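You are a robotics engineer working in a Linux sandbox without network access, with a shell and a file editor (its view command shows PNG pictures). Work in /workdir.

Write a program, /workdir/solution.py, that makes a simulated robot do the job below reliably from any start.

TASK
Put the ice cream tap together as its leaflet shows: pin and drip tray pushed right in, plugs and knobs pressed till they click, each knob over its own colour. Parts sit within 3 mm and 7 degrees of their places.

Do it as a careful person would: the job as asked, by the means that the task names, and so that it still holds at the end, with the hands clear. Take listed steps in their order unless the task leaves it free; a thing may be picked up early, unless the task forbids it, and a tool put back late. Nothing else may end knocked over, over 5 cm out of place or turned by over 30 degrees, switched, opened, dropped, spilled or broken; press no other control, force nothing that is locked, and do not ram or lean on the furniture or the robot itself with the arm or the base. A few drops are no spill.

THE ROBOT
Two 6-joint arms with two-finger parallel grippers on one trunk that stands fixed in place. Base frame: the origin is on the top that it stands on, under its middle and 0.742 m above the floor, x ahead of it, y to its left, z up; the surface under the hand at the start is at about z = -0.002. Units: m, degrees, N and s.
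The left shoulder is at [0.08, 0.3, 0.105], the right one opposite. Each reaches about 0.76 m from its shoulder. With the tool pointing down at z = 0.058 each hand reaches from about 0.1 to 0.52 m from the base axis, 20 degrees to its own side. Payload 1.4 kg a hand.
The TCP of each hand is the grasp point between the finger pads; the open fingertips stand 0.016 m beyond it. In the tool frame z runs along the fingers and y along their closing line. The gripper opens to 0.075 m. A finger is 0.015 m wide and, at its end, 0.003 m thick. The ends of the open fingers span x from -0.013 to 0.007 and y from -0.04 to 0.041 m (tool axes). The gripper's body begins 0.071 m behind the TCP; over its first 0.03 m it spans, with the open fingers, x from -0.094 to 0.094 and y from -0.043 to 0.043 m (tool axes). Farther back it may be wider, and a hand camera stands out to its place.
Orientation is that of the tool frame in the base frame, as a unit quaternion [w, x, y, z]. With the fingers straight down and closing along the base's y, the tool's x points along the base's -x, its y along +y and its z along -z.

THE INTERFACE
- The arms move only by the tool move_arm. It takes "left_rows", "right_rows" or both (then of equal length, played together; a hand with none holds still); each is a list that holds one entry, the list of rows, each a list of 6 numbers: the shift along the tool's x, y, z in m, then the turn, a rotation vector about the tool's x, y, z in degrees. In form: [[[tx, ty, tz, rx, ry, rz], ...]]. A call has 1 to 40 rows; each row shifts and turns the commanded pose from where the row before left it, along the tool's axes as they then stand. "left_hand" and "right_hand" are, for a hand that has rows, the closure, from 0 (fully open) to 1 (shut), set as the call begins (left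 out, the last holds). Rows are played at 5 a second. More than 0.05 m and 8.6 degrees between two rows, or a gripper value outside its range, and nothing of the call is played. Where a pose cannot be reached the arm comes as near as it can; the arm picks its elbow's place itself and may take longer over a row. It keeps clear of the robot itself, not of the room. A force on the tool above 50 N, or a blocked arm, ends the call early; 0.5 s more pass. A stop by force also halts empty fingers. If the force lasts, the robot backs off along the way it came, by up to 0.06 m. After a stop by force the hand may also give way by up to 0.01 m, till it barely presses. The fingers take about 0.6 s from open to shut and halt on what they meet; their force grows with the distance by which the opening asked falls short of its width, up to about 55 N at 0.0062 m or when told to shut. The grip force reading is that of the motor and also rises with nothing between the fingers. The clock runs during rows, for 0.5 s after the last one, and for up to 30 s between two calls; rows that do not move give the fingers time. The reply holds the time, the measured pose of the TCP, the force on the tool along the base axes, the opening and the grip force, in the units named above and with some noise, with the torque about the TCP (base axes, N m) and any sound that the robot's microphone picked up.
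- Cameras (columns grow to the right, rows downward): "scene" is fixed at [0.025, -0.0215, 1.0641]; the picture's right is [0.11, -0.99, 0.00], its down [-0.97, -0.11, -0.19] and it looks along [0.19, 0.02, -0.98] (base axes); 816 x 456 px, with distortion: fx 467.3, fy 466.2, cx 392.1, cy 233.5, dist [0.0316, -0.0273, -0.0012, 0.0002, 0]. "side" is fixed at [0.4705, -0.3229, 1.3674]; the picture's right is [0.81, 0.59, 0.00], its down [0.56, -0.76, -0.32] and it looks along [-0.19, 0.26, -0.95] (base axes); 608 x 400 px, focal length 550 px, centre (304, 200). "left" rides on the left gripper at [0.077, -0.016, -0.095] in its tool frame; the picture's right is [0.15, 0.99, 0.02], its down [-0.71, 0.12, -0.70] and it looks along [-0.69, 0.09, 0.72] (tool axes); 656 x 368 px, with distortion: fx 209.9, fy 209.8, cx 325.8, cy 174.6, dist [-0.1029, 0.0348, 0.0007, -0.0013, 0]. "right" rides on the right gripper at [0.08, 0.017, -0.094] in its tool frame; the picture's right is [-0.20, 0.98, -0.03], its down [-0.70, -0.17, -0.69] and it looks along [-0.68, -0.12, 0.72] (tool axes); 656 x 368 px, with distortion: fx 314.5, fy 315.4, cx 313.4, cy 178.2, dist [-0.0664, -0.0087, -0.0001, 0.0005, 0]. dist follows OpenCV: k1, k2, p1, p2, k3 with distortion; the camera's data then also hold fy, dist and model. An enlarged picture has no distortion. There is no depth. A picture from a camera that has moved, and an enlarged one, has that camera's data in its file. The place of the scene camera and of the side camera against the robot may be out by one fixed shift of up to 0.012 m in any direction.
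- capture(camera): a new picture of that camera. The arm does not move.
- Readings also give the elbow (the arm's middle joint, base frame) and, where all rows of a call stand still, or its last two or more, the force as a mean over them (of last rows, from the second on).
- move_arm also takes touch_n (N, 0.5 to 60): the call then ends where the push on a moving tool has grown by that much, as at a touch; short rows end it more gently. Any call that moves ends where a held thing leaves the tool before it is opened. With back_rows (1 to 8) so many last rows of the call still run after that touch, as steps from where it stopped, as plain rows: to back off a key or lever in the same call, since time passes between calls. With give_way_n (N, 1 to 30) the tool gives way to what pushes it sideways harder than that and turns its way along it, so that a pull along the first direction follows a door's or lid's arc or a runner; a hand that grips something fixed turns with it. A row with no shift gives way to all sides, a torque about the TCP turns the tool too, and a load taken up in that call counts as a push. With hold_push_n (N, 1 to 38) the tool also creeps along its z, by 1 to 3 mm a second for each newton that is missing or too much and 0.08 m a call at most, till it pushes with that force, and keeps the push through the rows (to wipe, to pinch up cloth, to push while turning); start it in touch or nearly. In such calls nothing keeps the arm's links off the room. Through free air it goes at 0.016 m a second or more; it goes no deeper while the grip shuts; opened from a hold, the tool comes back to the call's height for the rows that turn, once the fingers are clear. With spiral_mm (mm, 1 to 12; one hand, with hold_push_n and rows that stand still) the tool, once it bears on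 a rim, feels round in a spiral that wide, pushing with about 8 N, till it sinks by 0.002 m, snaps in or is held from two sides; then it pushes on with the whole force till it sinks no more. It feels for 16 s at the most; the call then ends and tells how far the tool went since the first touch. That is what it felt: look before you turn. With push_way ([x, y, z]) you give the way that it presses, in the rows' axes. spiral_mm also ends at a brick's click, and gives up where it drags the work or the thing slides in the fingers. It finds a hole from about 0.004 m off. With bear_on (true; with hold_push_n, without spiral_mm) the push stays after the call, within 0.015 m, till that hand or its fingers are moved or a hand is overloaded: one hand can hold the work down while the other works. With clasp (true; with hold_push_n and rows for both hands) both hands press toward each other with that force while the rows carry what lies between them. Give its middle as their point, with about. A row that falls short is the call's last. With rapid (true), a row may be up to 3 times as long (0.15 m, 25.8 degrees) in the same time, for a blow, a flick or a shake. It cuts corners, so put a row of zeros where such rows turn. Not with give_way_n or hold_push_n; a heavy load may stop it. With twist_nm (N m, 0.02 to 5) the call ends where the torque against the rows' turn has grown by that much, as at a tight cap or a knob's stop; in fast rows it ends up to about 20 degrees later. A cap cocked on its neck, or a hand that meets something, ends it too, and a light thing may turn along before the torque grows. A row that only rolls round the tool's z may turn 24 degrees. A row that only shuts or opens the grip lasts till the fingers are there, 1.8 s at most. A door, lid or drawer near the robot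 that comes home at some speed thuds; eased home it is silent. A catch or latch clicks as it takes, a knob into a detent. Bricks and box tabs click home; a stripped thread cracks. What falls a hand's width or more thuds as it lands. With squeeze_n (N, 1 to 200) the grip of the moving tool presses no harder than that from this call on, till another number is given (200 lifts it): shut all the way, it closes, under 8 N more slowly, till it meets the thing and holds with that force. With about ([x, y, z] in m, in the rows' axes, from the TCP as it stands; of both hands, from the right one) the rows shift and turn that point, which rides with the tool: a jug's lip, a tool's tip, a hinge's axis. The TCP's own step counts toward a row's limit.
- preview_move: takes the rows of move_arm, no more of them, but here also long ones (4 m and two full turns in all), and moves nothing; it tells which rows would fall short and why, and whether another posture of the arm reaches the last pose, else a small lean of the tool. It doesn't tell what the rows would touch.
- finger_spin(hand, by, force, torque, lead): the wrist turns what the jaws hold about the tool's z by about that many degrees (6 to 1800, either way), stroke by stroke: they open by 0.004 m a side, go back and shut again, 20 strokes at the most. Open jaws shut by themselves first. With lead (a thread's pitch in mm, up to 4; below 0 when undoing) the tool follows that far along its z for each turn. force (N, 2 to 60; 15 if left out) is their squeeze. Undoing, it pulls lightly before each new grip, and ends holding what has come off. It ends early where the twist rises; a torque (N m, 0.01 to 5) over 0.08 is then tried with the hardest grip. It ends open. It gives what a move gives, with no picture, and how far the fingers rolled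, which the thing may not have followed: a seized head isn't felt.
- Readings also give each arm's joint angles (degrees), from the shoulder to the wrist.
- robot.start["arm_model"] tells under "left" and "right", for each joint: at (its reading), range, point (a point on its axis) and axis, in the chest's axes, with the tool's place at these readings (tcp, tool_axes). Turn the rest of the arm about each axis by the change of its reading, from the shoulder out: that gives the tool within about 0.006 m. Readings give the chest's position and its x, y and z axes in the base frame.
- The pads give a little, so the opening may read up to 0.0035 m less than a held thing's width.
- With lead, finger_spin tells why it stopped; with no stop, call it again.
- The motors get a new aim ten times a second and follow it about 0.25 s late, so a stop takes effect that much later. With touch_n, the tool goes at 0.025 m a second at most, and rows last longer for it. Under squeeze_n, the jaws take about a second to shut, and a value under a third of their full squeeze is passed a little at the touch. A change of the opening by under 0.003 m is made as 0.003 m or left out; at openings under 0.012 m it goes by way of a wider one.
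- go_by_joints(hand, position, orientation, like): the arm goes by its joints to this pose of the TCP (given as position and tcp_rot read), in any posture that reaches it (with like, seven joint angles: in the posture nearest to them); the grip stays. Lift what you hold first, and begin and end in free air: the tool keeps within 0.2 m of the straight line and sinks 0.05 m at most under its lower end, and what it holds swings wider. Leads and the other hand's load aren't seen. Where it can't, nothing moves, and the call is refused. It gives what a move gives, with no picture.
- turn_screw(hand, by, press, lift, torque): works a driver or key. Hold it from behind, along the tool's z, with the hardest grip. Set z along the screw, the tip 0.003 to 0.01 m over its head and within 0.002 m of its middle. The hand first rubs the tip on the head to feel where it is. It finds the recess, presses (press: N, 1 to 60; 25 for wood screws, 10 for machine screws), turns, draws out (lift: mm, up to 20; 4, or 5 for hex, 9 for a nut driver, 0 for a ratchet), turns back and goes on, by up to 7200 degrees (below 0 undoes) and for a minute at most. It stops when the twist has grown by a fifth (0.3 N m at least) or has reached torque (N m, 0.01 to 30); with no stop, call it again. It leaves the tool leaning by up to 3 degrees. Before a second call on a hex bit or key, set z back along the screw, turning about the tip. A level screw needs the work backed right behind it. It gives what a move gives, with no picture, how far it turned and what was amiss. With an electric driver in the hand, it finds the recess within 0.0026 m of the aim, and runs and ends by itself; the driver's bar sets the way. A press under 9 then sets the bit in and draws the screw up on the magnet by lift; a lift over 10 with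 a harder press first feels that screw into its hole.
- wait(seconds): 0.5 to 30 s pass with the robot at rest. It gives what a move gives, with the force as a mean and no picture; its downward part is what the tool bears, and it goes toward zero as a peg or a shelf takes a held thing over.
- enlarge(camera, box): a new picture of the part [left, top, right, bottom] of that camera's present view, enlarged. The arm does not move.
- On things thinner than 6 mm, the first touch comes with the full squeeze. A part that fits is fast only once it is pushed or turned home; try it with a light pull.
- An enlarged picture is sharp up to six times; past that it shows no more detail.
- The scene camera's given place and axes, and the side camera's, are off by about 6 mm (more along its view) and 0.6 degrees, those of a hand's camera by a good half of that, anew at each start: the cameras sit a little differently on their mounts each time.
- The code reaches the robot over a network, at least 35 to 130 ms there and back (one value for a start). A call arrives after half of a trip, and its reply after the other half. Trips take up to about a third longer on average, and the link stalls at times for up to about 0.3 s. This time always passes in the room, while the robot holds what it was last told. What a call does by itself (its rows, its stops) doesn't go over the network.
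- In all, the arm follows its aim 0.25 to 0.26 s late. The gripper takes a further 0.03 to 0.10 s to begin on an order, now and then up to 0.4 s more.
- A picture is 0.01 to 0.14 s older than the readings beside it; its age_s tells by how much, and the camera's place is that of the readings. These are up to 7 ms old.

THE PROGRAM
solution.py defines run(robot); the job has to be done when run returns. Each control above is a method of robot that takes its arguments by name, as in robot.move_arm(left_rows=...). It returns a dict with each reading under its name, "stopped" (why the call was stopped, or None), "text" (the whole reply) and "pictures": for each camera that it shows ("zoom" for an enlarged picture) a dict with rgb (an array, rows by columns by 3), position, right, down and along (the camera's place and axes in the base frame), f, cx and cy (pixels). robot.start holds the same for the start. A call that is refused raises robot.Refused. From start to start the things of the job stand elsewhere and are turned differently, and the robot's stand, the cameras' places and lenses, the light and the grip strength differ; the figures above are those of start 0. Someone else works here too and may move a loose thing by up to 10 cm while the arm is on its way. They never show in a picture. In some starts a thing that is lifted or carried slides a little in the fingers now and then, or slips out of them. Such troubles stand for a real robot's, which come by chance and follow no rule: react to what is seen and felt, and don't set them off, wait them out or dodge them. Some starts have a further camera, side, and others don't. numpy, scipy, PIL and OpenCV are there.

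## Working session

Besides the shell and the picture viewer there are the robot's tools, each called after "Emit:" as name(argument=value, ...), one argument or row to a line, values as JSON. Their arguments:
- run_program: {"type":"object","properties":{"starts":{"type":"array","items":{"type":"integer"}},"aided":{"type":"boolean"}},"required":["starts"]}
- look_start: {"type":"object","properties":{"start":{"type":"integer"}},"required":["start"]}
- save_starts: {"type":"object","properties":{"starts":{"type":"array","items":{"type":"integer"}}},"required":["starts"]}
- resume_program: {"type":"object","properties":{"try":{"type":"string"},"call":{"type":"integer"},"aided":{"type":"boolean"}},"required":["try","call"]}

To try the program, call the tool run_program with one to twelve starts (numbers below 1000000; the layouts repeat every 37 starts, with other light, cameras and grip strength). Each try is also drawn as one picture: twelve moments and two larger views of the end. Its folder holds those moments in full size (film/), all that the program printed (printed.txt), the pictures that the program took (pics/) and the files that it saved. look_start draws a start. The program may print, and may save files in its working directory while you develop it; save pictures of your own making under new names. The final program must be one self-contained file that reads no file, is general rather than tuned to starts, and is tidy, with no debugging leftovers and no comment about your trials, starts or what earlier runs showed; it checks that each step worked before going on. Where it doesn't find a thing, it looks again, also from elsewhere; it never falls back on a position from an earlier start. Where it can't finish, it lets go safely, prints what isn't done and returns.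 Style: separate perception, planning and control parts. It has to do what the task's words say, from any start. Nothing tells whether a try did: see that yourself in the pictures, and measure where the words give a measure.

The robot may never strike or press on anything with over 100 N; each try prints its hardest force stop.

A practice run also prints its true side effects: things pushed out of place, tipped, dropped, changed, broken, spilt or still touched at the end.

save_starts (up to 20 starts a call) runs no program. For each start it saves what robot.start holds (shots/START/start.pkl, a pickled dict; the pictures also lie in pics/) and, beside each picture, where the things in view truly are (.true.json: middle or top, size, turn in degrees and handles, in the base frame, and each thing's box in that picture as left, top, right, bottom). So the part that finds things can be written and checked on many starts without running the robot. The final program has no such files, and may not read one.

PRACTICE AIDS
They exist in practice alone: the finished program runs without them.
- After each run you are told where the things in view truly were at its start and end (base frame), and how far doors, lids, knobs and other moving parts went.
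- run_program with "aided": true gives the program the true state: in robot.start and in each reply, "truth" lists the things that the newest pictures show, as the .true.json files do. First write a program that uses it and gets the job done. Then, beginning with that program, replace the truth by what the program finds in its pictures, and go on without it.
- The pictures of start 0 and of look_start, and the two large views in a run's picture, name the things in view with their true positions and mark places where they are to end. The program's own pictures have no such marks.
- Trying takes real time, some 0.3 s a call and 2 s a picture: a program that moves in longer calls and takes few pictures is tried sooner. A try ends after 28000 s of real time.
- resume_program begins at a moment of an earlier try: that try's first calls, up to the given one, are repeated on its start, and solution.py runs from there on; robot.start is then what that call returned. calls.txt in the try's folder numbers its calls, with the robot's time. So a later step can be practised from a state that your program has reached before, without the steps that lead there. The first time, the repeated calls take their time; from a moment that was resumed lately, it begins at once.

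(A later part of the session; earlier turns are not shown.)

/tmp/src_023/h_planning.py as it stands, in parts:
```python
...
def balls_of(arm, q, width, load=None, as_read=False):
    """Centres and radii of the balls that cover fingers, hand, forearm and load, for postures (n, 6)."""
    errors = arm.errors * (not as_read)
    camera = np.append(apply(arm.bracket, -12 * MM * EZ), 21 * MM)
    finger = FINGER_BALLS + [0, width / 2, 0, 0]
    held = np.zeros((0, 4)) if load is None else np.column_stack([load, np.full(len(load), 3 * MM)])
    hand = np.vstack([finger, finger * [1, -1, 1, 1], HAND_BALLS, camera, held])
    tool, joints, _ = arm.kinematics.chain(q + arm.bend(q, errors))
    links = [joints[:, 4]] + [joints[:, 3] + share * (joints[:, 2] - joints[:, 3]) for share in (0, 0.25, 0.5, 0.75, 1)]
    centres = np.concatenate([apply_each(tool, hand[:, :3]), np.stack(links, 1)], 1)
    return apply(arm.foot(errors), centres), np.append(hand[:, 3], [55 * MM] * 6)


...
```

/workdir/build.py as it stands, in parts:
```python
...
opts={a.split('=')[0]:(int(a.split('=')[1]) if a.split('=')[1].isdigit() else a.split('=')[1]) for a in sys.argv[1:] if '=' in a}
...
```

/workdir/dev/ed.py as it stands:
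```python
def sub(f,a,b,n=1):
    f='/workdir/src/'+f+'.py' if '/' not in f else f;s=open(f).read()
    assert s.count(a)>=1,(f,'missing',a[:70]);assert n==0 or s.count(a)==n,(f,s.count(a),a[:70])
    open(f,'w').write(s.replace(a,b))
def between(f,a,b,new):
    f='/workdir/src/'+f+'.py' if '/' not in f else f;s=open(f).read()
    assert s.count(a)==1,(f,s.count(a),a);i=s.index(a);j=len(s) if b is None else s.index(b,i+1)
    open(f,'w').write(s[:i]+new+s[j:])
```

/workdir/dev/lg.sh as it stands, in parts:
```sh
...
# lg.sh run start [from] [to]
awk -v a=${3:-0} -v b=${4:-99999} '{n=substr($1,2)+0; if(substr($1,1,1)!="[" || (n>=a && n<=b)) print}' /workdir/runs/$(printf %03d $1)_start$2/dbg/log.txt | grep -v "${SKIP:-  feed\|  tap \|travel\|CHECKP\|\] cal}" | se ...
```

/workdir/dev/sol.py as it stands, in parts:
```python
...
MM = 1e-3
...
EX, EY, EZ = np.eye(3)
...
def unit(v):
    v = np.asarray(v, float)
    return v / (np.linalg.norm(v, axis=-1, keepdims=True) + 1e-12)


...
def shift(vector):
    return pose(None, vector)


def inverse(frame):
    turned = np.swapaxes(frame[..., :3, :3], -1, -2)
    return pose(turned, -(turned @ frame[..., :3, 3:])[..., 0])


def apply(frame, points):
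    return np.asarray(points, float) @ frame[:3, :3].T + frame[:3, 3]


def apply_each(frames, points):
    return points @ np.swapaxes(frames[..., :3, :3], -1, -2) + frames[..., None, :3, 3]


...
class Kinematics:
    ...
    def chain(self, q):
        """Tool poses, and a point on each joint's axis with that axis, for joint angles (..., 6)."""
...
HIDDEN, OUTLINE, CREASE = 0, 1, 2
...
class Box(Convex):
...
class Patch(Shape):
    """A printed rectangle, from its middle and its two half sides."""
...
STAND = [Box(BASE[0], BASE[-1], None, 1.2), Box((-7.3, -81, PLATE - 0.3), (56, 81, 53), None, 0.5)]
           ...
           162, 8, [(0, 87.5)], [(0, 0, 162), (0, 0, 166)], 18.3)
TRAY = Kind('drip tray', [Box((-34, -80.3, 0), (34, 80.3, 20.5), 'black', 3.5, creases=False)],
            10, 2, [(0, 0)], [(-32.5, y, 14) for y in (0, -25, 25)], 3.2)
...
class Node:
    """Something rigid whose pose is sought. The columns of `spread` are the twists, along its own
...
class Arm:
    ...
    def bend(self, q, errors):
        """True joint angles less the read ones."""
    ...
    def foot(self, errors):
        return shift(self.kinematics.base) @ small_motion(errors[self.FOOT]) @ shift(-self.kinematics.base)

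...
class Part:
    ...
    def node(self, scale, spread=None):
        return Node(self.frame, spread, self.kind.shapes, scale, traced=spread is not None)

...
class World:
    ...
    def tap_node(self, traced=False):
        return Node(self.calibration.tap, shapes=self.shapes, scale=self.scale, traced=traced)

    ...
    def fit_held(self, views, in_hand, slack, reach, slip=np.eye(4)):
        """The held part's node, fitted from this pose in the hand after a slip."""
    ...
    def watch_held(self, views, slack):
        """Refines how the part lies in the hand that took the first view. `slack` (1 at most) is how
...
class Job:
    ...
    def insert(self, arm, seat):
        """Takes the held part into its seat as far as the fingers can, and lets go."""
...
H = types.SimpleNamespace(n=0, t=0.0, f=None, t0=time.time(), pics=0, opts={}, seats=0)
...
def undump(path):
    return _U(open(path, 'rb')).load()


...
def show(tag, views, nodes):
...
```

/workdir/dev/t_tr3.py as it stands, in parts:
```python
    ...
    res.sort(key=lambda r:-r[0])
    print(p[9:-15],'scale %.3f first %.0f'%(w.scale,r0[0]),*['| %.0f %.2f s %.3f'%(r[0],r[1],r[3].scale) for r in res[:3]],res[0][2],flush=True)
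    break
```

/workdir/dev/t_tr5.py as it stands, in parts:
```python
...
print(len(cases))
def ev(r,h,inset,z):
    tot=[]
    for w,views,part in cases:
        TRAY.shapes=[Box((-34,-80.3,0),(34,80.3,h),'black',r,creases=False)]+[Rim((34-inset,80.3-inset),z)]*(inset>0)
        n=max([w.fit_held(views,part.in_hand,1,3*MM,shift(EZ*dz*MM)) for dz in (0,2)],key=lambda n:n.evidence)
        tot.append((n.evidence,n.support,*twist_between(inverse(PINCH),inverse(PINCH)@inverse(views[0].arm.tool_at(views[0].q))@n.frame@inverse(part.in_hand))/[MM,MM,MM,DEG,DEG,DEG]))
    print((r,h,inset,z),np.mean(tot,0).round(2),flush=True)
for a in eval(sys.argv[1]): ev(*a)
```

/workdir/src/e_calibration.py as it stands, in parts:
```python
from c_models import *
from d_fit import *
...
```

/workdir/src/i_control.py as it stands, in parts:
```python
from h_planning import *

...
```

View /workdir/tmp/m.png

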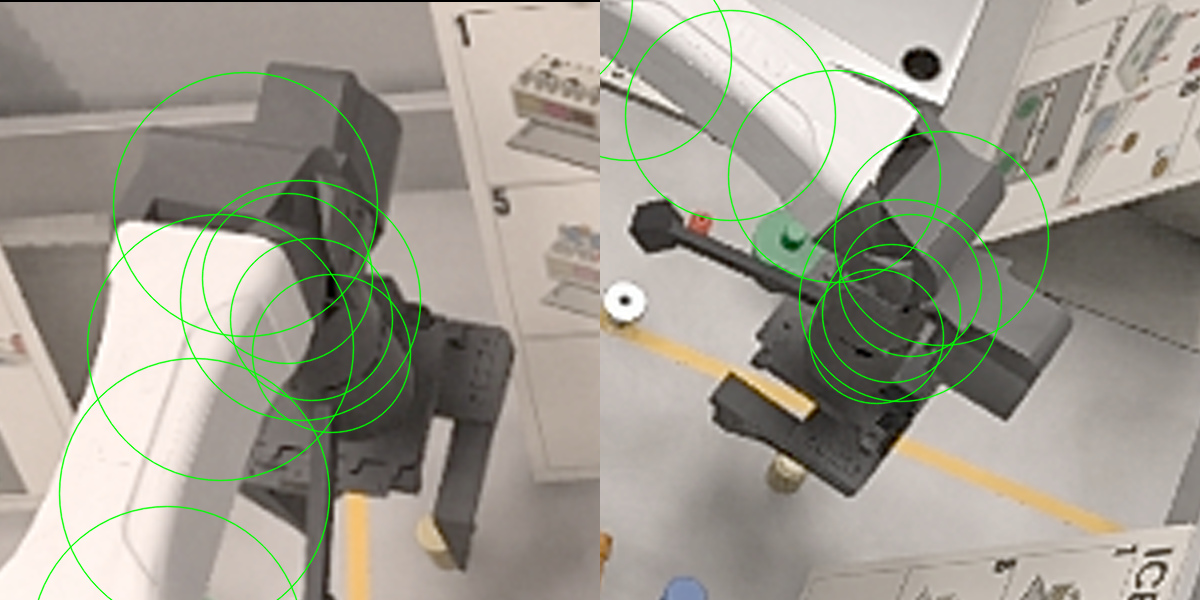

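```bash
cd /workdir && python3 - <<'EOF'
import sys; sys.path.insert(0,'dev')
from ed import *
sub('h_planning','''    tool, joints, _ = arm.kinematics.chain(q + arm.bend(q, errors))
    links = [joints[:, 4]] + [joints[:, 3] + share * (joints[:, 2] - joints[:, 3]) for share in (0, 0.25, 0.5, 0.75, 1)]
    centres = np.concatenate([apply_each(tool, hand[:, :3]), np.stack(links, 1)], 1)
    return apply(arm.foot(errors), centres), np.append(hand[:, 3], [55 * MM] * 6)''',
'''    tool, joints, axes = arm.kinematics.chain(q + arm.bend(q, errors))
    wrist, motor = joints[:, 4], joints[:, 4] + 58 * MM * axes[:, 4]
    forearm = [joints[:, 3] + share * (joints[:, 2] - joints[:, 3]) for share in (0, 0.25, 0.5, 0.75, 1)]
    centres = np.concatenate([apply_each(tool, hand[:, :3]), np.stack([motor, wrist, *forearm], 1)], 1)
    return apply(arm.foot(errors), centres), np.r_[hand[:, 3], 43 * MM, [55 * MM] * 6]''')
EOF
sed -n 137,450p src/h_planning.py
```

```text
            costs[live] = np.where(gap > 0.5 * MM, 5 * np.exp(-gap / 0.004) + np.exp(-gap / 0.012), np.inf)
            costs[live] += 3 * np.exp(-room / (4 * DEG))
            for posture in [posture for owner, posture in self.mishaps if owner is arm]:
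                costs[live] += 3 * np.exp(-((q - posture) ** 2).sum(2).min(0) / (25 * DEG) ** 2)
        return costs.reshape(tools.shape[1:-2])

    def cruising_gaps(self, arm, q, width, load):
        solved, room = arm.kinematics.solve(arm.kinematics.forward(q))
        sound = (np.abs(solved - q).max(1) < 1e-3) & (room > 0)
        return np.where(sound, self.gaps(arm, q, width, load, CRUISE_HEIGHT - CRUISE_GAP), -1.0)

    def climb(self, arm, q, width, load):
        """Postures up from q till the hand is well clear, leaning no more than it must. The way is straight up
        unless a slant passes things by more."""
        tool, rises = arm.tool_at(q), np.arange(0.015, 0.25, 0.015)[:, None, None]
        leans = Rotation.from_rotvec(np.outer(np.arange(0, 70, 2) * DEG, np.cross(level(q[0]), EZ))).as_matrix()
        enough, best = min(self.gaps(arm, q[None], width, load)[0] - 2 * MM, 8 * MM), (-np.inf, None)
        for slant in [0 * EZ, *(0.5 * ring(q[0] + np.arange(3, 9) * math.pi / 3))]:
            postures, room = arm.joints_for(pose(leans @ tool[:3, :3], tool[:3, 3] + EZ * rises + slant * (rises - 0.015)))
            path = np.array([q] + [row[free.argmax()] for row, free in zip(postures, room > 2 * DEG) if free.any()])
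            lacks = np.minimum(self.cruising_gaps(arm, path, width, load) - CRUISE_GAP - 3 * MM, 0)
            path = path[:lacks.argmax() + 1]
            merit = lacks.max() + 3 * min(self.gaps(arm, path, width, load).min() - enough, 0)
            if merit > best[0] + 2 * MM:
                best = merit, path
            if merit > -3 * MM:
                break
        return best[1]

    def route(self, arm, start, goal, width, load=None):
        """Postures that lead from start to goal: up, across and down. None where there is no way."""
        up, down = (self.climb(arm, q, width, load) for q in (start, goal))
        ends, chance = np.array([up[-1], down[-1]]), np.random.default_rng(0)
        needed = min(CRUISE_GAP, self.cruising_gaps(arm, ends, width, load).min() - 3 * MM)
        if needed < 2 * MM:
            return None
        vias = ends[0] + chance.random((150, 1)).round(1) * (ends[1] - ends[0])
        vias += chance.normal([0, -12, -14, 0, 0, 0], [14, 12, 14, 18, 18, 30], (150, 6)) * DEG * chance.uniform(0.2, 1.8, (150, 1))
        vias = vias[np.abs(vias[:, 4]) < 75 * DEG]
        nodes = np.vstack([ends, vias[self.cruising_gaps(arm, vias, width, load) > needed + 8 * MM]])
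        lengths = np.linalg.norm((nodes[:, None] - nodes) * [1, 1, 1, 0.6, 0.6, 0.4], axis=2) + 0.3
        passed = set()
        for _ in range(150):
            before, legs = dijkstra(lengths, indices=1, return_predecessors=True)[1], [0]
            while legs[-1] not in (1, -9999):
                legs.append(before[legs[-1]])
            if legs[-1] != 1:
                break
            for a, b in set(zip(legs, legs[1:])) - passed:
                if self.cruising_gaps(arm, joint_path(nodes[[a, b]], 2 * DEG), width, load).min() > needed:
                    passed.add((a, b))
                else:
                    lengths[a, b] = lengths[b, a] = 0
            if passed >= set(zip(legs, legs[1:])):
                return up[1:], np.vstack([nodes[legs[1:]], down[-2:1:-1]]), down[:-1][1::-1]
        return None


# ======================================================================================
# Planning: looks, grasps and pushes
# ======================================================================================


def plan_looks(space, arm, points, blockers, dislike, distances=(0.2, 0.25, 0.32, 0.42)):
    """Postures from which the hand's camera sees these points, the best first. `dislike` rates lines of sight."""
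    mount = arm.mount()
    gaze = mount[:3, :3] @ unit([0, -0.28, 1])
    facing, dip, distance, roll = np.meshgrid(np.arange(0, 360, 15) * DEG, np.arange(20, 90, 13) * DEG, distances,
                                              np.arange(-180, 180, 22.5) * DEG, indexing='ij')
    axes = tool_axes(facing, math.pi / 2 - dip) @ rot_about(2, roll) @ rot_between(gaze, EZ)
    axes, distance = axes.reshape(-1, roll.shape[-1], 3, 3), distance[..., 0].ravel()
    sights = axes[:, 0] @ gaze
    eyes = points.mean(0) - sights * distance[:, None]
    q, room = arm.joints_for(pose(axes, eyes[:, None] - axes @ mount[:3, 3]), 1)
    costs = np.where((room > 4 * DEG) & (np.abs(q[..., 4]) < 70 * DEG), 0.25 * np.linalg.norm(q - arm.q, axis=-1), np.inf)
    costs += (dislike(sights) + 5 * distance)[:, None]
    rated = []
    for k in np.argsort(costs.min(1))[:np.isfinite(costs.min(1)).sum()]:
        if len(rated) >= 3 and costs[k].min() > sorted(cost for cost, _ in rated)[2]:
            break
        rolls = np.isfinite(costs[k])
        gaps = space.cruising_gaps(arm, q[k, rolls], arm.width, None)
        if gaps.max() > CRUISE_GAP + 3 * MM:
            hidden = first_hit(blockers, eyes[k], points - eyes[k]) < 0.99
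            for centres, radii in space.balls[:1]:
                hidden |= (distance_to_line(centres, eyes[k], points[:, None]) < radii * (radii > 0.03)).any(1)
            totals = np.where(gaps > CRUISE_GAP + 3 * MM, costs[k, rolls] - 20 * gaps, np.inf)
            rated.append((totals.min() + 5 * hidden.mean(), q[k, rolls][totals.argmin()]))
    return [posture for _, posture in sorted(rated, key=lambda pair: pair[0])[:3]]


def plan_peek(space, arm, hover, points, width):
    """A pose close to the one over a grasp, from which the hand's camera sees these points."""
    lens, mount = arm.lens, arm.mount()
    back, up, lean = (a.ravel() for a in np.meshgrid(np.arange(0, 0.13, 0.02), [0, 0.02, 0.045], np.arange(-30, 11, 10) * DEG))
    turned = hover @ pose(rot_about(1, -lean))
    peeks = shift(np.outer(back, unit(np.cross(EZ, hover[:3, 1]))) + np.outer(up, EZ)) @ turned
    local = apply_each(inverse(peeks @ mount), points)
    flat = local[..., :2] / np.maximum(local[..., 2:], 1e-3)
    unseen = (flat[..., 1] < max(0.06 - lens['cy'] / lens['f'], -0.7)) | (flat[..., 1] > 0.02) | (np.abs(flat[..., 0]) > 0.8)
    halfway = np.array([blend(hover, peek, 0.5) for peek in peeks])
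    costs = space.costs(arm, np.array([peeks, halfway]), width) + 4 * unseen.mean(1) + 8 * (back + up) + np.abs(lean)
    return peeks[costs.argmin()] if np.isfinite(costs.min()) else hover


def unlike(sights_so_far, dip=45 * DEG):
    """Dislike of lines of sight that are close to earlier ones, or far from this steepness."""
    def dislike(sights):
        alike = np.max([np.zeros(len(sights))] + [(sights @ earlier) ** 2 for earlier in sights_so_far], 0)
        return 3 * alike ** 2 + 2 * (np.arcsin(-sights[:, 2]) - dip) ** 2
    return dislike


def grasps_of(kind, scale):
    """Tool poses in a part's frame: (ways to hold it, turns of the part that look the same, 4, 4)."""
    facings = {TRAY: [-90, 90], LEVER: range(0, 360, 15)}.get(kind, [0])
    leans = {TRAY: range(-30, 41, 10), VALVE: range(-100, 101, 10), LEVER: range(-90, 91, 15),
             PIN: range(-130, 131, 10)}.get(kind, range(-180, 180, 10))
    ways = np.array([pose(tool_axes(facing * DEG, lean * DEG), grip * scale * MM)
                     for grip in kind.grips for facing in facings for lean in leans])
    return kind.turns @ (ways @ inverse(PINCH))[:, None]


def backed_off(tools, distance):
    """Tool poses raised out of a grasp without moving along the closing line."""
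    closing = tools[..., :3, 1]
    return shift(unit(EZ - closing * closing[..., 2:] - 0.3 * tools[..., :3, 2]) * distance) @ tools


HOVER, ROOMY = 0.04, 10 * MM


def table_costs(space, arm, tools, width):
    """The cost of gripping something on the table in each of these poses, coming with the fingers that wide."""
    slant = np.abs(tools[..., 2, 1])
    costs = np.full(slant.shape, np.inf)
    upright = tools[slant < 0.3]
    costs[slant < 0.3] = space.costs(arm, np.array([upright, backed_off(upright, HOVER)]), width)
    return costs + 12 * slant ** 2 + 1 + tools[..., 2, 2]


STANDOFF = 15


def seat_costs(world, space, arm, seat, grasps):
    """The cost of taking a part into its seat in each of these grasps. The hand's camera should see it go in."""
    last = world.seat_frame(seat, seat.release) @ grasps
    stages = [world.seat_frame(seat, seat.entry + STANDOFF) @ grasps, last, backed_off(last, 0.02)]
    if seat.entry - seat.release > 30:
        stages.append(world.seat_frame(seat, (seat.entry + seat.release) / 2) @ grasps)
    space = copy.copy(space)
    space.leeway += 8 * MM * (seat.kind is TRAY)
    width = seat.kind.width * world.scale * MM
    costs = space.costs(arm, np.array(stages), width + ROOMY)
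    free = np.isfinite(costs)
    costs[free] = np.maximum(costs[free], space.costs(arm, last[None, free], width))
    mouth = world.seat_frame(seat, seat.entry + 4)
    middle = apply(mouth, (seat.lead + np.clip(seat.kind.middle - seat.lead, -12, 12)) * world.scale * MM)
    costs[free] += 1.5 * (first_hit(world.blockers(arm.held), middle, (mouth @ grasps[free] @ arm.mount())[:, :3, 3] - middle) < 1)
    return costs + 0.5 * (1 + last[..., 2, 2]) + 3 * last[..., 2, 1] ** 2


def plan_seating(world, arm, seat):
    """Of the held part's poses in the hand that look the same, the one in which it is best seated, or None."""
    options = arm.held.in_hand @ inverse(arm.held.kind.turns)
    for leeway in (0, 2 * MM):
        costs = seat_costs(world, Space(world, leeway=leeway), arm, seat, inverse(options))
        if np.isfinite(costs.min()):
            return options[costs.argmin()]
    return None


def stopovers(world, space, kind, count=6):
    """Poses in which a part may be put down on roomy, bare places near the arms, with the risk of each."""
    taken = world.covered | (space.heights > 0)
    room = ndimage.distance_transform_edt(~taken) * CELL - min(kind.radius, 30) * MM
    places = place_of(np.moveaxis(np.indices(MAP_SHAPE), 0, -1), world.table)
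    reaches = np.array([np.linalg.norm((places - arm.kinematics.base)[..., :2], axis=2) for arm in world.arms])
    merit = np.minimum(room, 0.06) - 0.15 * np.maximum(reaches.max(0), 0.38)
    merit[(room < 0.01) | (reaches.min(0) < 0.17) | (reaches.min(0) > 0.46)] = -np.inf
    options = []
    while count and np.isfinite(merit.max()):
        spot = places.reshape(-1, 3)[merit.argmax()]
        merit[np.linalg.norm(places - spot, axis=2) < 0.07] = -np.inf
        poses = [(kind.resting(rest, spot, yaw, world.scale), 2.0 * (kind is PLUG and rest == 1))
                 for rest in range(1 if kind is LEVER else len(kind.rests)) for yaw in kind.yaws(rest, 36 * DEG)]
        poses = [option for option in poses if not taken[cell_of(apply(option[0], kind.cover * world.scale * MM))].any()]
        options, count = options + poses, count - bool(poses)
    return options


def plan_put_down(world, arm, frames):
    """The tool's pose that puts the held part into the easiest of these poses on the table, or None.
    Where the hand cannot, the part is let go a little higher or askew."""
    part, space = arm.held, Space(world)
    upright = (frames[:, None] @ part.kind.turns @ inverse(part.in_hand)).reshape(-1, 4, 4) @ PINCH
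    for tilt, lift in itertools.product((0, 15, -15, 30, -30, 50, -50, 90, -90), (0, 4 * MM, 8 * MM)):
        tools = upright @ pose(rot_about(1, tilt * DEG)) @ inverse(PINCH)
        if tilt:
            tools[:, 2, 3] += world.table - apply_each(tools, load_of(arm, world.scale))[..., 2].min(1)
        costs = table_costs(space, arm, shift((lift + 2 * MM) * EZ) @ tools, arm.width + 2 * ROOMY)
        if np.isfinite(costs.min()):
            return shift(lift * EZ) @ tools[costs.argmin()]
    return None


class Transfer:
    """One pick and where it leads: to a seat, or first to one of some poses on the table to be grasped afresh.
    The part is `width` wide in the grasp, and the fingers come with `margin` to spare on each side."""

    def __init__(self, cost, part, seat, arm, grasp, stopover, width, margin=ROOMY):
        self.cost, self.part, self.seat, self.arm, self.grasp, self.stopover = cost, part, seat, arm, grasp, stopover
        self.width, self.margin = width, margin


def plan_rescue(world, part, seat):
    """The first move for a part that lies too tightly for a useful grasp: any grasp that gets it to a roomy place.
    If need be, the fingers close askew and turn the part as they meet it."""
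    kind, size = part.kind, world.scale * MM
    families = [(grasps_of(kind, world.scale).reshape(-1, 4, 4), kind.width * size)]
    length, flat, middle = np.ptp(kind.skin[:, 2]) * size, part.frame, part.middle(world.scale)
    if kind is VALVE:
        families.append((kind.twin(world.scale) @ families[0][0], kind.width * size))
    if abs(part.frame[2, 2]) < 0.5 and kind.fold == ROUND:
        flat = turned_about(flat, rot_between(flat[:3, 2], flat[:3, 2] * [1, 1, 0]), middle)
        families.append((shift(-EZ * size * (40 if kind is VALVE else 4)) @ families[0][0], kind.width * size))
        if length < 0.05:
            axes = rot_about(2, np.arange(0, 360, 5) * DEG)[:, None] @ rot_about(0, np.array([-90, 90]) * DEG)
            families.append((pose(axes.reshape(-1, 3, 3), EZ * length / 2) @ inverse(PINCH), length))
    frames = [frame for frame, risk in stopovers(world, Space(world), kind) if not risk]
    for leeway, askew in ((0, 0), (4, 0), (4, 12), (8, 0), (8, 12), (8, 24), (12, 0), (12, 12), (12, 24), (18, 24)):
        space, options = Space(world, part, leeway * MM), []
        for (grasps, width), arm, turn, lift, margin in itertools.product(families, world.arms, {askew, -askew},
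                                                                          (0, 4 * MM), (5 * MM, ROOMY)):
            tools = shift(lift * EZ) @ turned_about(flat, rot_about(2, turn * DEG), middle) @ grasps
            spare = margin + 0.011 * askew * DEG
            costs = table_costs(space, arm, tools, width + 2 * spare) + (lift > 0) + (margin < ROOMY)
            options.append(Transfer(costs.min(), part, seat, arm, inverse(part.frame) @ tools[costs.argmin()], frames, width, spare))
        best = min(options, key=lambda option: option.cost)
        if np.isfinite(best.cost):
            return [best]
    return []


def plan_transfers(world, seats, detour):
    """For seats of one kind, the first moves of the best ways to fill them. A stopover costs `detour`."""
    kind, scale = seats[0].kind, world.scale
    grasps, parts = grasps_of(kind, scale), world.loose(kind)
    space, width = Space(world, parts[0] if len(parts) == 1 else None), kind.width * scale * MM
    picks = np.array([[table_costs(Space(world, part), arm, part.frame @ grasps, width + 2 * ROOMY) for arm in world.arms]
                      for part in parts])
    onward = np.array([[[seat_costs(world, space, arm, seat, grasps).min(1)] for arm in world.arms] for seat in seats])
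    if np.isinf(onward).all():
        return []
    stops = [None]

    def best_transfers():
        totals = picks.min(3)[:, None, :, None] + onward
        transfers = []
        for i, j in zip(*linear_sum_assignment(np.minimum(totals.min((2, 3, 4)), 99))):
            hand, stop, way = np.unravel_index(totals[i, j].argmin(), totals.shape[2:])
            grasp = grasps[way, picks[i, hand, way].argmin()]
            transfers.append(Transfer(totals[i, j].min(), parts[i], seats[j], world.arms[hand], grasp, stops[stop], width))
        return transfers

    options = stopovers(world, space, kind) if max(t.cost for t in best_transfers()) > detour + 2 else []
    if options:
        stops += [[frame] for frame, _ in options]
        tools = np.array(stops[1:])[:, None] @ grasps
        tolls = detour + np.array([risk for _, risk in options])
        there = np.array([table_costs(space, arm, tools, width + 2 * ROOMY).min(2) for arm in world.arms])
        left = tolls + (there + onward).min((1, 3))
        again = (there + left[:, None, :, None]).min(2, keepdims=True)
        left = np.minimum(left, tolls + (there + again).min((1, 3)))
        onward = np.concatenate([onward, there + left[:, None, :, None]], 2)
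    return [transfer for transfer in best_transfers() if np.isfinite(transfer.cost)] or plan_rescue(world, parts[0], seats[0])


FINGERTIPS = MM * corners((-5.9, -2.7, 16), (7, 2.7, 16))[::2]


def plan_push(world, part, point, way, length):
    """The arm, the pose of its fingers at the first touch and their opening, for pushing a point along a way.
    The fingers are shut, but for the tray, which runs straight only when pushed at two points."""
    space, best = Space(world, part), (np.inf, None, None)
    if part.kind is TRAY:
        facings, leans = np.meshgrid([0, math.pi], np.arange(10, 71, 5) * DEG)
        axes, width = tool_axes(heading(way) + facings, leans * np.cos(facings)).reshape(-1, 3, 3), 0.065
    else:
        tilt, side, roll = (a.ravel() * DEG for a in np.meshgrid(range(0, 66, 5), range(0, 360, 20), range(0, 360, 30)))
        across = np.cross(way, EZ if abs(way[2]) < 0.9 else EX)
        axes = np.column_stack([across, np.cross(way, across), way]) @ rot_about(2, side) @ rot_about(1, tilt)
        axes, width = axes @ rot_about(2, roll), 0.0
    tips = FINGERTIPS @ np.swapaxes(axes, 1, 2)
    foremost = np.exp((tips @ way) / MM)
    touch = (tips * foremost[..., None]).sum(1) / foremost.sum(1, keepdims=True)
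    tools = pose(axes, point - touch)
    stages = np.array([shift(way * ahead) @ tools for ahead in (length, -0.015)])
    whole = Space(world)
    for arm in world.arms:
        costs = space.costs(arm, stages, width)
        live = np.flatnonzero(np.isfinite(costs))
        if len(live):
            q = arm.joints_for(tools[live], 1)[0]
            _, joints, hinges = arm.kinematics.chain(q)
            levers = np.cross(hinges[:, 3:], point - joints[:, 3:]) @ way
            totals = costs[live] + (100 if way[2] else 30) * (levers ** 2).sum(1) + 0.1 * np.abs(q[:, 5])
            totals += whole.costs(arm, stages[1:, live], width)
            totals[arm.joints_for(shift(way * (length + 0.03)) @ tools[live], 1)[1] < 0] = np.inf
            best = min(best, (totals.min(), arm, tools[live[totals.argmin()]]), key=lambda option: option[0])
    return *best[1:], width
```

```bash
cd /workdir && sed -i 's/joints\[:, 4\] + 58 \* MM/joints[:, 4] + 56 * MM/; s/43 \* MM, \[55/44 * MM, [55/' src/h_planning.py && python3 - <<'EOF'
s=open('dev/t_tr5.py').read()
s=s.replace("shift(EZ*dz*MM)) for dz in (0,2)]","shift(np.array([dx,0,dz])*MM)) for dx,dz in ((0,0),(0,2.5),(-3,2.5),(3,0),(-3,0),(0,-2),(-2,4.5))]")
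s=s.replace("Box((-34,-80.3,0),(34,80.3,h)","Box((-34+e,-80.3+e,0),(34-e,80.3-e,h)").replace("def ev(r,h,inset,z)","def ev(r,h,inset,z,e=0)").replace("print((r,h,inset,z)","print((r,h,inset,z,e)")
open('dev/t_tr5.py','w').write(s)
EOF
(python3 dev/t_tr5.py "[(3.5,20.5,0,0),(2,20.2,0,0),(3.5,20.5,3,20),(2,20.2,3,20),(2,20.2,2.7,19.5),(2,20.2,2.7,19.5,.3)]" > tmp/a.txt &  python3 dev/t_tr5.py "[(1.3,20.2,2.7,19.5),(1.3,20.2,2.7,19.5,.3),(2.6,20.5,2.7,19.5),(2.6,20.5,2.3,19.5),(2.6,20.5,2.7,18.8),(2,19.6,2.7,19,.3)]" > tmp/b.txt; wait); cat tmp/a.txt tmp/b.txt
```

```text
21
(3.5, 20.5, 0, 0, 0) [188.89   0.65  -0.25   0.01  -0.49  -0.03   0.39   0.01]
(2, 20.2, 0, 0, 0) [176.94   0.61   0.31  -0.04   0.18  -0.12   0.17  -0.  ]
(3.5, 20.5, 3, 20, 0) [207.97   0.58  -0.16   0.02  -0.29   0.04   0.3    0.03]
(2, 20.2, 3, 20, 0) [198.85   0.56   0.85  -0.04   0.06  -0.06   0.45   0.04]
(2, 20.2, 2.7, 19.5, 0) [199.73   0.56   0.75  -0.04   0.07  -0.06   0.58   0.04]
(2, 20.2, 2.7, 19.5, 0.3) [209.92   0.57   0.17   0.03  -0.32  -0.09   0.3    0.06]
21
(1.3, 20.2, 2.7, 19.5, 0) [183.08   0.54   0.55  -0.04   0.27  -0.02   0.57   0.01]
(1.3, 20.2, 2.7, 19.5, 0.3) [203.49   0.57   0.58  -0.01  -0.05  -0.09   0.53   0.1 ]
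(2.6, 20.5, 2.7, 19.5, 0) [207.32   0.57   0.33  -0.01  -0.03  -0.11   0.49   0.05]
(2.6, 20.5, 2.3, 19.5, 0) [189.89   0.55   0.24  -0.    -0.01  -0.04   0.29   0.07]
(2.6, 20.5, 2.7, 18.8, 0) [192.46   0.63   0.06  -0.03   0.05  -0.14   0.3    0.03]
(2, 19.6, 2.7, 19, 0.3) [205.28   0.57  -0.07   0.05  -0.81  -0.01   0.31   0.05]
```

```bash
cd /workdir && python3 - <<'EOF'
import sys; sys.path.insert(0,'dev')
from ed import *
open('src/b_shapes.py','a').write('''

class Hollow(Patch):
    """The upper edges of those walls of a rectangular hollow that face the eye."""

    def edges(self, eye, step):
        points, along, out, code = super().edges(eye, step)
        sights = unit(points - eye)
        return points, along, out, np.where(((sights * out).sum(1) > 0.1) & (sights[:, 2] < -0.3), code, HIDDEN)
''')
sub('c_models',"[Box((-34, -80.3, 0), (34, 80.3, 20.5), 'black', 3.5, creases=False)],","[Box((-33.7, -80, 0), (33.7, 80, 20.3), 'black', 2.3, creases=False),\n                          Hollow((0, 0, 19.9), (31, 0, 0), (0, 77.3, 0), 'shade')],")
EOF
python3 build.py lib; cat > dev/t_tr7.py <<'EOF'
import sys,glob
sys.path.insert(0,'/workdir/dev')
from sol import *
import sol
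cv2.setNumThreads(1)
for p in sys.argv[1:]:
    w,a,k=undump(p); name=os.path.basename(p)[5:-4]
    print(p[9:-4],end=' ')
    H.opts['show']='tmp/tr_%s.jpg'%(os.path.basename(p)[:4])
    getattr(w,name)(*a,**k)
EOF
(python3 dev/t_tr7.py runs/023_start56/dbg/{0943,0952,1013,1016,1026,1212,1218,1410}_[wr]*pkl runs/023_start43/dbg/{10[789]?,1110}_[wr]*.pkl > tmp/a.txt &  python3 dev/t_tr7.py runs/023_start18/dbg/{0962,0974,0980,0987,0995,1003,1010,1073,1091,1118,1125,1152}_[wr]*.pkl > tmp/b.txt; wait); cat tmp/a.txt tmp/b.txt | sed 's/  */ /g; s/\[ /[/g; s/array//g; s/np.float64//g'; dev/lg.sh 23 43 1040 1200 | grep "held\|offset\|SETB" | head -40
```

```text
2986 lines
start56/dbg/0943_recognise recognise drip tray 0.8 1.0 [0.262 -0.347 0.011] (0.62, ([2.7, -0.5, 2.8, -0.1, 0.1, -0.1]))
start56/dbg/0952_watch_held held 0.74 120 [0.4 -0.1 -0.5 -0.2 -0.1 -0. ] [196. 205.]
start56/dbg/1013_recognise recognise drip tray 0.32 1.0 [0.325 -0.368 0.01 ] None
start56/dbg/1016_recognise recognise drip tray 0.45 1.0 [0.322 -0.365 0.009] (0.44, ([0.3, 2.1, -0.7, 0.2, 0.1, -0.4]))
start56/dbg/1026_watch_held held 0.56 115 [7.3 0. -5.9 0.3 -0.3 0. ] [-79. -39. 112. 57. -6. -62. -51.]
start56/dbg/1212_watch_held held 0.49 150 [0.4 -0. 0.2 0.2 -0.1 0. ] [73. 81. 76. -2. -88. -83. -17.]
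start56/dbg/1218_watch_held held 0.52 177 [-0.5 0.2 -0.2 -0.2 0. 0.2] [139. 140. 137. 1. 74. -33. -49.]
start56/dbg/1410_watch_held held 0.64 215 [1.1 -0.4 -0.3 -0.2 -0.9 -0.4] [277. 278.]
start43/dbg/1075_watch_held held 0.63 176 [-2.1 -0.2 -1.6 0.1 0.3 0.1] [96. 186. 216. 115. -28. -140. -90.]
start43/dbg/1086_watch_held held 0.56 187 [-0.2 0.3 -1.2 0.1 0.9 0.1] [144. 182. 173. 69. 30. 78. -11.]
start43/dbg/1090_watch_held held 0.66 172 [0.5 -0.2 -1. 0.1 1. 0.2] [228. 238.]
start43/dbg/1099_watch_held held 0.6 180 [-0.4 0.4 -1.2 0. 0.8 -0.1] [151. 198. 198. 82. -23. -136. -111.]
start43/dbg/1110_watch_held held 0.56 162 [0.3 0.1 -1.3 0.2 1. 0.2] [95. 154. 83. 22. 20. -20. -53.]
start18/dbg/0962_recognise recognise drip tray 0.77 1.0 [0.22 -0.037 0.004] (0.73, ([-0.8, -0.2, 1.8, -0.1, -0. , -0.3]))
start18/dbg/0974_watch_held held 0.64 92 [0.4 0. -0.1 0. -0.4 0.1] [118. 120.]
start18/dbg/0980_watch_held held 0.66 258 [-2.7 0.2 1.9 0.4 9.9 0.2] [17. 17. 347. 233. 44. -82. -40.]
start18/dbg/0987_watch_held held 0.54 215 [-0.4 -0.3 -0.1 -0.3 -0.6 -0.3] [181. 186. 158. 167. 151. 60. -93.]
start18/dbg/0995_watch_held held 0.58 225 [-3.4 0. -1.3 -0.2 0.1 0.1] [171. 218. 236. 211. 133. -38. -32.]
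start18/dbg/1003_watch_held held 0.65 246 [-20.9 0.3 3.2 0.1 0.4 0.3] [140. 147. 206. 261. 319. 132. -88.]
start18/dbg/1010_watch_held held 0.59 111 [-3.1 0.2 -0.3 0.1 1.2 0.4] [37. 113. 113. 101. 43. -25. -57.]
start18/dbg/1073_recognise recognise drip tray 0.72 1.0 [0.154 -0.14 0.004] (0.72, ([-1.9, 0.1, 0.6, -0.3, -0.2, 0. ]))
start18/dbg/1091_watch_held held 0.6 243 [-0.6 -0.2 0.2 -0.3 0.1 0.4] [273. 272.]
start18/dbg/1118_watch_seated seated 0.55 267 [41.954 0.85 0.758]
start18/dbg/1125_watch_seated seated 0.57 362 [42.543 0.159 0.639]
start18/dbg/1152_watch_seated seated 0.71 152 [-0.838 0.781 0.979]
[1059 1671s] held 0.73 67 [0.7 0. 0.1 -0. 0.1 0.5] [106. 116.]
[1065 1681s] held 0.64 145 [1. 0.2 1.6 -0.4 -1.4 -0.5] [186. 187.]
[1065 1681s] offset [65.192 6.597 1.591]
[1075 1691s] held 0.62 141 [-2.1 -0.3 -0.2 0.2 -0.7 -0. ] [117. 133. 171. 50. -135. 1. -86.]
[1075 1691s] offset [53.096 2.588 0.729]
[1086 1707s] held 0.62 141 [-0.2 0.1 -0. -0. -0.1 -0. ] [169. 170.]
[1086 1707s] offset [46.674 1.757 0.943]
[1090 1710s] held 0.68 137 [0.4 -0.3 0.1 0. 0.1 0.1] [199. 197.]
[1090 1710s] offset [58.184 2.68 0.775]
[1099 1718s] held 0.63 139 [-0.5 0.3 0. -0.1 -0.2 -0.2] [171. 177.]
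[1099 1718s] offset [54.237 2.663 0.422]
[1110 1737s] held 0.57 123 [0.3 0. -0.2 0.2 0.1 0.1] [113. 126. 108. 15. 21. 12. -2.]
[1110 1737s] offset [37.189 6.708 1.532]
[1116 1743s] held 0.64 139 [0.2 -0.1 0.2 -0. -0. -0. ] [183. 183.]
[1116 1743s] offset [57.73 5.712 1.364]
[1123 1749s] held 0.66 135 [-0.4 0.3 0. -0. -0. -0.1] [181. 186.]
[1123 1749s] offset [55.138 1.745 0.285]
[1135 1769s] held 0.64 135 [0.2 0.1 -0. 0. 0. -0. ] [173. 176.]
[1135 1769s] offset [46.554 2.067 0.841]
[1139 1772s] held 0.65 135 [0.4 -0.4 0. 0.1 -0. 0.1] [181. 185.]
[1139 1772s] offset [58.368 2.378 0.75 ]
[1147 1780s] held 0.65 138 [-0.3 0.1 0.1 -0. -0.1 -0.1] [183. 184.]
[1147 1780s] offset [54.43 1.41 0.156]
[1158 1799s] held 0.55 122 [-0. 0.2 -0.1 0. 0. -0. ] [114. 117. 97. 22. 46. -47. 16.]
[1158 1799s] offset [38.085 6.768 1.352]
[1164 1805s] held 0.63 138 [0.3 -0.3 0.1 0. -0. 0.1] [172. 174.]
[1164 1805s] offset [55.488 6.226 1.304]
[1169 1809s] held 0.66 133 [-0.6 0.4 0.3 -0.1 0. -0.2] [177. 181.]
[1169 1809s] offset [54.409 2.214 0.268]
[1180 1828s] held 0.6 136 [0.3 0. -0.3 0.1 0. 0.1] [145. 155. 155. 47. -7. 1. -88.]
[1180 1828s] offset [46.721 1.541 0.527]
[1184 1832s] held 0.64 137 [0.4 -0.4 0.1 0. -0.1 0.1] [176. 180.]
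[1184 1832s] offset [57.189 2.225 0.497]
[1185 1834s] SETBACK the drip tray does not go in
[1191 1847s] held 0.65 67 [1.8 -0. -0.2 0.1 0. 0.3] [66. 80. 93. 2. -11. -83. -95.]
```

```bash
cd /workdir && grep -n "^def refine_part" -B2 -A62 src/f_table.py; cat > dev/t_tr8.py <<'EOF'
import sys,glob
sys.path.insert(0,'/workdir/dev')
from sol import *
for p in sys.argv[1:]:
    w,a,k=undump(p); views=a[0]; part=views[0].arm.held
    w.watch_held(*a,**k)
    H.opts['show']='tmp/tr_%s.jpg'%(os.path.basename(p)[:4])
    show('x',views,[part.node(w.scale,[]),w.tap_node(True),Node(w.calibration.tap,shapes=STAND,scale=w.scale)])
    print((inverse(w.calibration.tap)@part.frame)[:3,3]/MM/w.scale)
EOF
python3 dev/t_tr8.py runs/023_start43/dbg/{1086,1110}_watch_held.pkl; python3 dev/m.py 430 1500 tmp/tr_{1086,1110}.jpg
```

```text
242-
243-
244:def refine_part(part, views, scale, blockers, reach):
245-    node = part.node(scale, resting_spread(part.frame, 10 * MM, 20 * DEG))
246-    for view in views:
247-        view.anchor(0.8 * MM if len(views) > 1 else 0.0)
248-    fit(views, [node] + blockers, reach, 0.4 * MM)
249-    for view in views:
250-        view.anchor()
251-    return Part(part.kind, node.frame, node.support, node.evidence)
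252-
253-
254-def find_parts(overview, kind, wanted, scale, taken, rests):
255-    """Parts of a kind outside the places that are taken, the surest first."""
256-    found, tried = [], taken.copy()
257-    for place in overview.leads(kind, taken)[:wanted + 17]:
258-        views = open_views(overview.views, place + 0.012 * EZ, min(kind.radius, 40) * MM, overview.blockers)[:3]
259-        if len(views) >= 2 and not tried[cell_of(place)]:
260-            part = match_part(kind, views, place, (12 + 0.15 * kind.radius) * MM, scale, overview.blockers, rests)
261-            if part.support > 0.3 and tried[cell_of(apply(part.frame, kind.cover * scale * MM))].mean() < 0.2:
262-                found.append(part)
263-                tried |= footprint(part.skin(scale), 4 * MM)
264-        if sum(part.support > 0.5 for part in found) >= wanted:
265-            break
266-    return sorted(found, key=lambda part: -part.support)
held 0.56 187 [-0.2  0.3 -1.2  0.1  0.9  0.1] [144. 182. 173.  69.  30.  78. -11.]
[-89.938  -1.772  10.771]
held 0.56 162 [ 0.3  0.1 -1.3  0.2  1.   0.2] [ 95. 154.  83.  22.  20. -20. -53.]
[-80.07    4.122  12.845]
```

View /workdir/tmp/m.png

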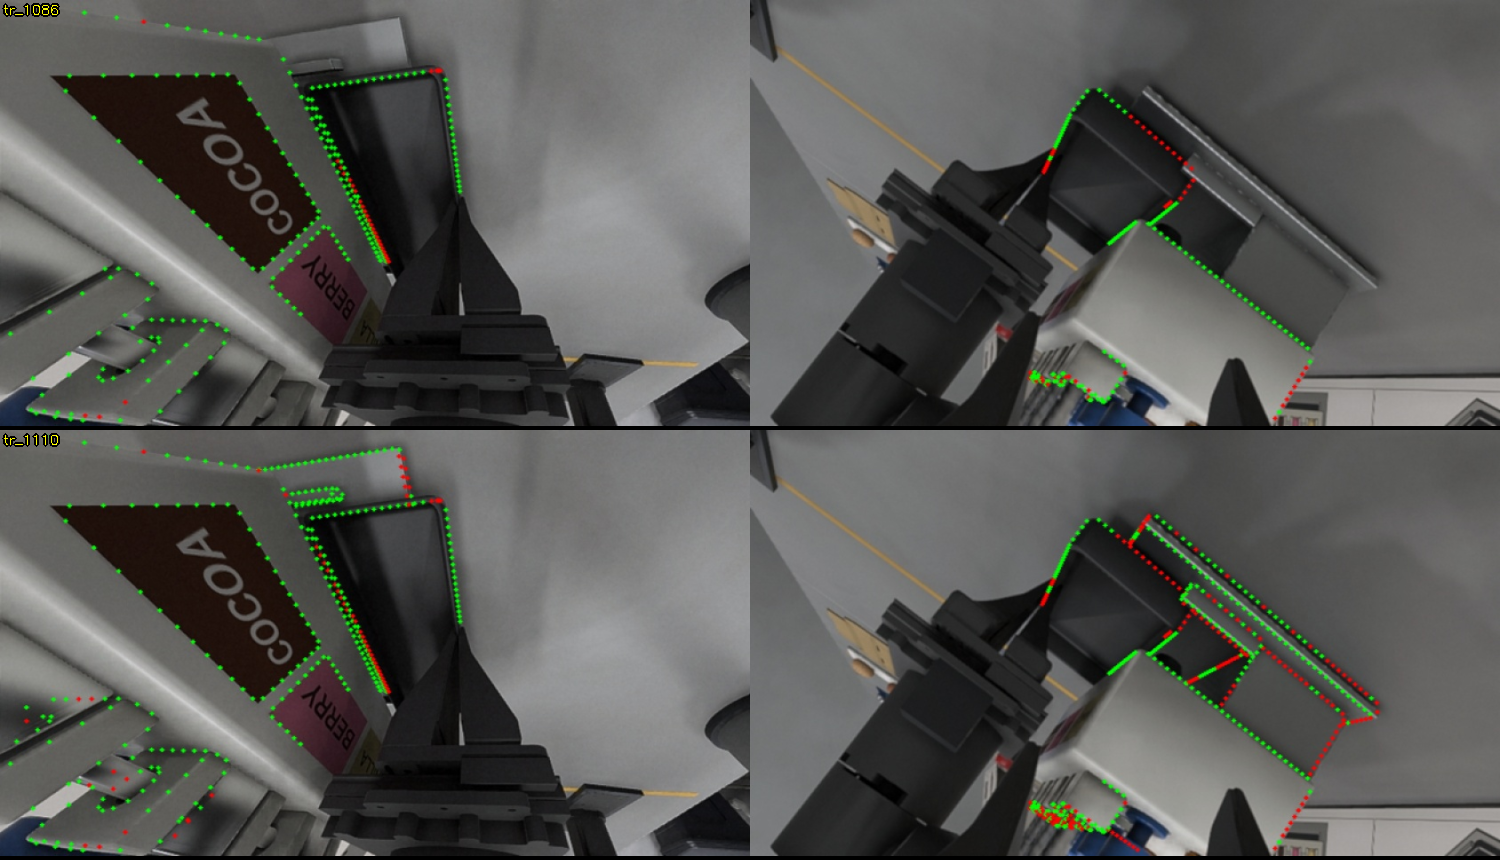

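```bash
cd /workdir && sed -n 196,242p src/f_table.py; cat > dev/t_tr9.py <<'EOF'
import sys,glob
sys.path.insert(0,'/workdir/dev')
from sol import *
import sol
cv2.setNumThreads(1)
lim=float(sys.argv[1])
def edges(self, eye, step):
    points, along, out, code = Patch.edges(self,eye, step)
    sights = unit(points - eye)
    return points, along, out, np.where(((sights * out).sum(1) > lim) & (sights[:, 2] < -0.3), code, HIDDEN)
Hollow.edges=edges
L="022_start11 1008,022_start12 1132,022_start13 0998,022_start14 1305,022_start2 0926,022_start4 1191,022_start5 0928,022_start7 1056,022_start8 0910,022_start9 1087,023_start15 0935,023_start16 0903,023_start17 0999,023_start18 1111,023_start3 1133,023_start37 0861,023_start38 0996,023_start43 1110,023_start43 1289,023_start46 1006,023_start47 0971,023_start51 1211"
for c in L.split(','):
    w,a,k=undump('runs/%s/dbg/%s_watch_held.pkl'%tuple(c.split())); views=a[0]; part=views[0].arm.held
    fits=[w.fit_held(views,part.in_hand,1,2*MM,shift(np.array([dx,0,dz])*MM)) for dx in (0,-3,3) for dz in (0,-3,3)]
    f=lambda fr: ((inverse(w.calibration.tap)@fr)[1:3,3]/MM/w.scale-[0,8]).round(1)
    b=max(fits,key=lambda n:n.evidence)
    print(c[9:],f(part.frame),'%.0f'%fits[0].evidence,f(fits[0].frame),'%.0f %.2f'%(b.evidence,b.support),f(b.frame))
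EOF
(python3 dev/t_tr9.py 0.1 > tmp/a.txt &  python3 dev/t_tr9.py -0.15 > tmp/b.txt; wait); paste tmp/a.txt <(cut -d']' -f2- tmp/b.txt) | sed 's/  */ /g; s/\[ /[/g'
```

```text
        share = (share * ~taken).astype(np.float32)
        inner, outer = {TRAY: (20, 70), LEVER: (3, 20)}.get(kind, (5, 25))
        peak = cv2.GaussianBlur(share, (0, 0), inner * MM / CELL) - cv2.GaussianBlur(share, (0, 0), outer * MM / CELL)
        near_bare = ndimage.distance_transform_edt(~self.bare) * CELL < outer * MM + 0.015
        cells = np.argwhere((peak == cv2.dilate(peak, disc(7))) & (peak > 0.12) & near_bare & ~taken)
        return place_of(cells[np.argsort(-peak[tuple(cells.T)])], self.table)


def resting_spread(frame, slide, turn, sink=1.0 * MM, tilt=0.5 * DEG):
    """The spread of a part that may slide and turn on the table."""
    return np.kron(np.eye(2), frame[:3, :3].T) @ np.diag([slide, slide, sink, tilt, tilt, turn])


def open_views(views, point, radius, blockers):
    """The views that show most of a ball, the sharpest first."""
    points, rated = point + np.vstack([ring(np.arange(8) * math.pi / 4), 0 * EZ]) * radius, []
    for view in views:
        eye = view.camera.frame[:3, 3]
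        shown = view.shows(view.project(points)) & (first_hit(view.gripper + blockers, eye, points - eye) > 1)
        if shown.mean() > 0.6:
            rated.append((shown.mean() ** 3 * view.focal / norm(point - eye), view))
    return [view for _, view in sorted(rated, key=lambda pair: -pair[0])]


def match_part(kind, views, place, radius, scale, blockers, rests):
    """The part of this kind that best explains the views near a place on the table."""
    middle = kind.resting(0, place, 0, scale) @ shift(kind.middle * scale * MM)
    radius += 0.025 * (kind is TRAY) + 0.015 * (kind is LEVER and len(rests) > 1)
    reach = 10 * MM if kind is TRAY else 3 * MM
    matchers = [Matcher(view, middle[:3, 3], radius, 1.3 * kind.radius * MM, 1.2 * MM) for view in views]
    guesses = []
    for rest in rests:
        for yaw in kind.yaws(rest, min(15 * DEG, 6 / kind.radius)):
            node = Node(kind.resting(rest, place, yaw, scale), shapes=kind.shapes, scale=scale)
            found = [matcher.best(node, blockers) for matcher in matchers]
            guesses.append((sum(score for score, _ in found), node.frame, found))
    parts = []
    for _, frame, found in sorted(guesses, key=lambda guess: -guess[0])[:4]:
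        centre = apply(frame, kind.middle * scale * MM)
        view, (_, move) = max(zip(views, found), key=lambda pair: pair[1][0])
        frame = shift(view.on_level(view.project(centre + move), centre[2]) - centre) @ frame
        parts.append(refine_part(Part(kind, frame), views, scale, blockers, reach))
    best = max(parts, key=lambda part: part.evidence)
    twin = refine_part(Part(kind, best.frame @ kind.twin(scale)), views, scale, blockers, reach)
    match_part.all = parts, twin  # DEV
    return twin if twin.evidence > best.evidence + 20 * len(views) * (kind is VALVE and best.frame[2, 2] > 0.5) else best

11 1008 [1.8 2.2] 129 [0.4 1.7] 159 0.55 [-2. 0.6]	 116 [0.3 1.6] 142 0.50 [-2.1 0.5]
12 1132 [2.5 2.7] 149 [2.2 3.4] 149 0.52 [2.2 3.4]	 172 [2.2 3.4] 172 0.54 [2.2 3.4]
13 0998 [0.6 2.4] 242 [0.3 2.2] 242 0.57 [0.3 2.2]	 225 [0.3 2.1] 225 0.53 [0.3 2.1]
14 1305 [1.3 3. ] 208 [0.5 4.1] 210 0.58 [0.5 4.3]	 122 [0.6 2.9] 188 0.50 [0.5 4.3]
2 0926 [1.2 1.6] 123 [1.2 2.6] 137 0.54 [4. 4.]	 101 [1.5 1.7] 106 0.46 [4. 3.9]
4 1191 [0.1 2.1] 127 [-0.3 1.6] 127 0.52 [-0.3 1.6]	 123 [-0.2 1.4] 126 0.49 [-0.6 -0. ]
5 0928 [2.6 4. ] 196 [3.1 3.5] 196 0.62 [3.1 3.5]	 210 [3.1 3.4] 210 0.59 [3.1 3.4]
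7 1056 [1.2 1.9] 56 [1.5 2. ] 65 0.43 [3.4 3.7]	 48 [1.4 2. ] 55 0.41 [3.7 2.1]
8 0910 [-0.7 1.7] 190 [-0.7 1.6] 190 0.55 [-0.7 1.6]	 169 [-0.7 1.6] 169 0.50 [-0.7 1.6]
9 1087 [-0.8 2.3] 174 [-1.7 2.5] 192 0.53 [0.6 2.2]	 198 [-1.9 2.4] 216 0.52 [0.6 2.2]
15 0935 [0.2 2.5] 115 [0.2 2.9] 145 0.54 [-0.2 4. ]	 109 [0.2 2.9] 148 0.51 [-1.8 3.6]
16 0903 [0.2 1.9] 203 [0.4 1.7] 204 0.56 [0.3 1.9]	 197 [0.3 1.7] 197 0.53 [0.3 1.7]
17 0999 [1.9 3.3] 186 [2. 3.5] 186 0.51 [2. 3.5]	 177 [2. 3.4] 177 0.47 [2. 3.4]
18 1111 [-0.5 1.9] 224 [0.2 2. ] 237 0.57 [0.9 2.4]	 224 [0.2 2. ] 237 0.57 [0.9 2.4]
3 1133 [1.5 1.5] 208 [2. 1.7] 208 0.57 [2. 1.7]	 201 [2. 1.8] 201 0.55 [2. 1.8]
37 0861 [1.3 2.7] 110 [1.3 2.5] 110 0.47 [1.3 2.5]	 123 [1.3 2.5] 123 0.46 [1.3 2.5]
38 0996 [-1. 2.5] 128 [-1. 3.4] 128 0.48 [-1. 3.4]	 132 [-1. 3.4] 132 0.48 [-1. 3.4]
43 1110 [5.4 3.4] 110 [4.3 3.8] 138 0.53 [4.1 5.1]	 46 [4.3 4.1] 130 0.48 [1.6 5.1]
43 1289 [0.5 1.9] 273 [-0.2 2.5] 288 0.62 [3.2 3.4]	 282 [-0.2 2.6] 305 0.61 [3.2 3.4]
46 1006 [-1. 2.3] 148 [-0.7 2.2] 148 0.48 [-0.7 2.2]	 151 [-0.7 2.2] 151 0.47 [-0.7 2.2]
47 0971 [1.1 1.3] 127 [0.8 1.1] 159 0.59 [0.4 2.6]	 117 [0.7 1.2] 160 0.55 [0.5 2.5]
51 1211 [1.2 2.3] 167 [-0.2 2.1] 172 0.52 [2.6 2.5]	 196 [-0.4 2. ] 196 0.52 [-0.4 2. ]
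```

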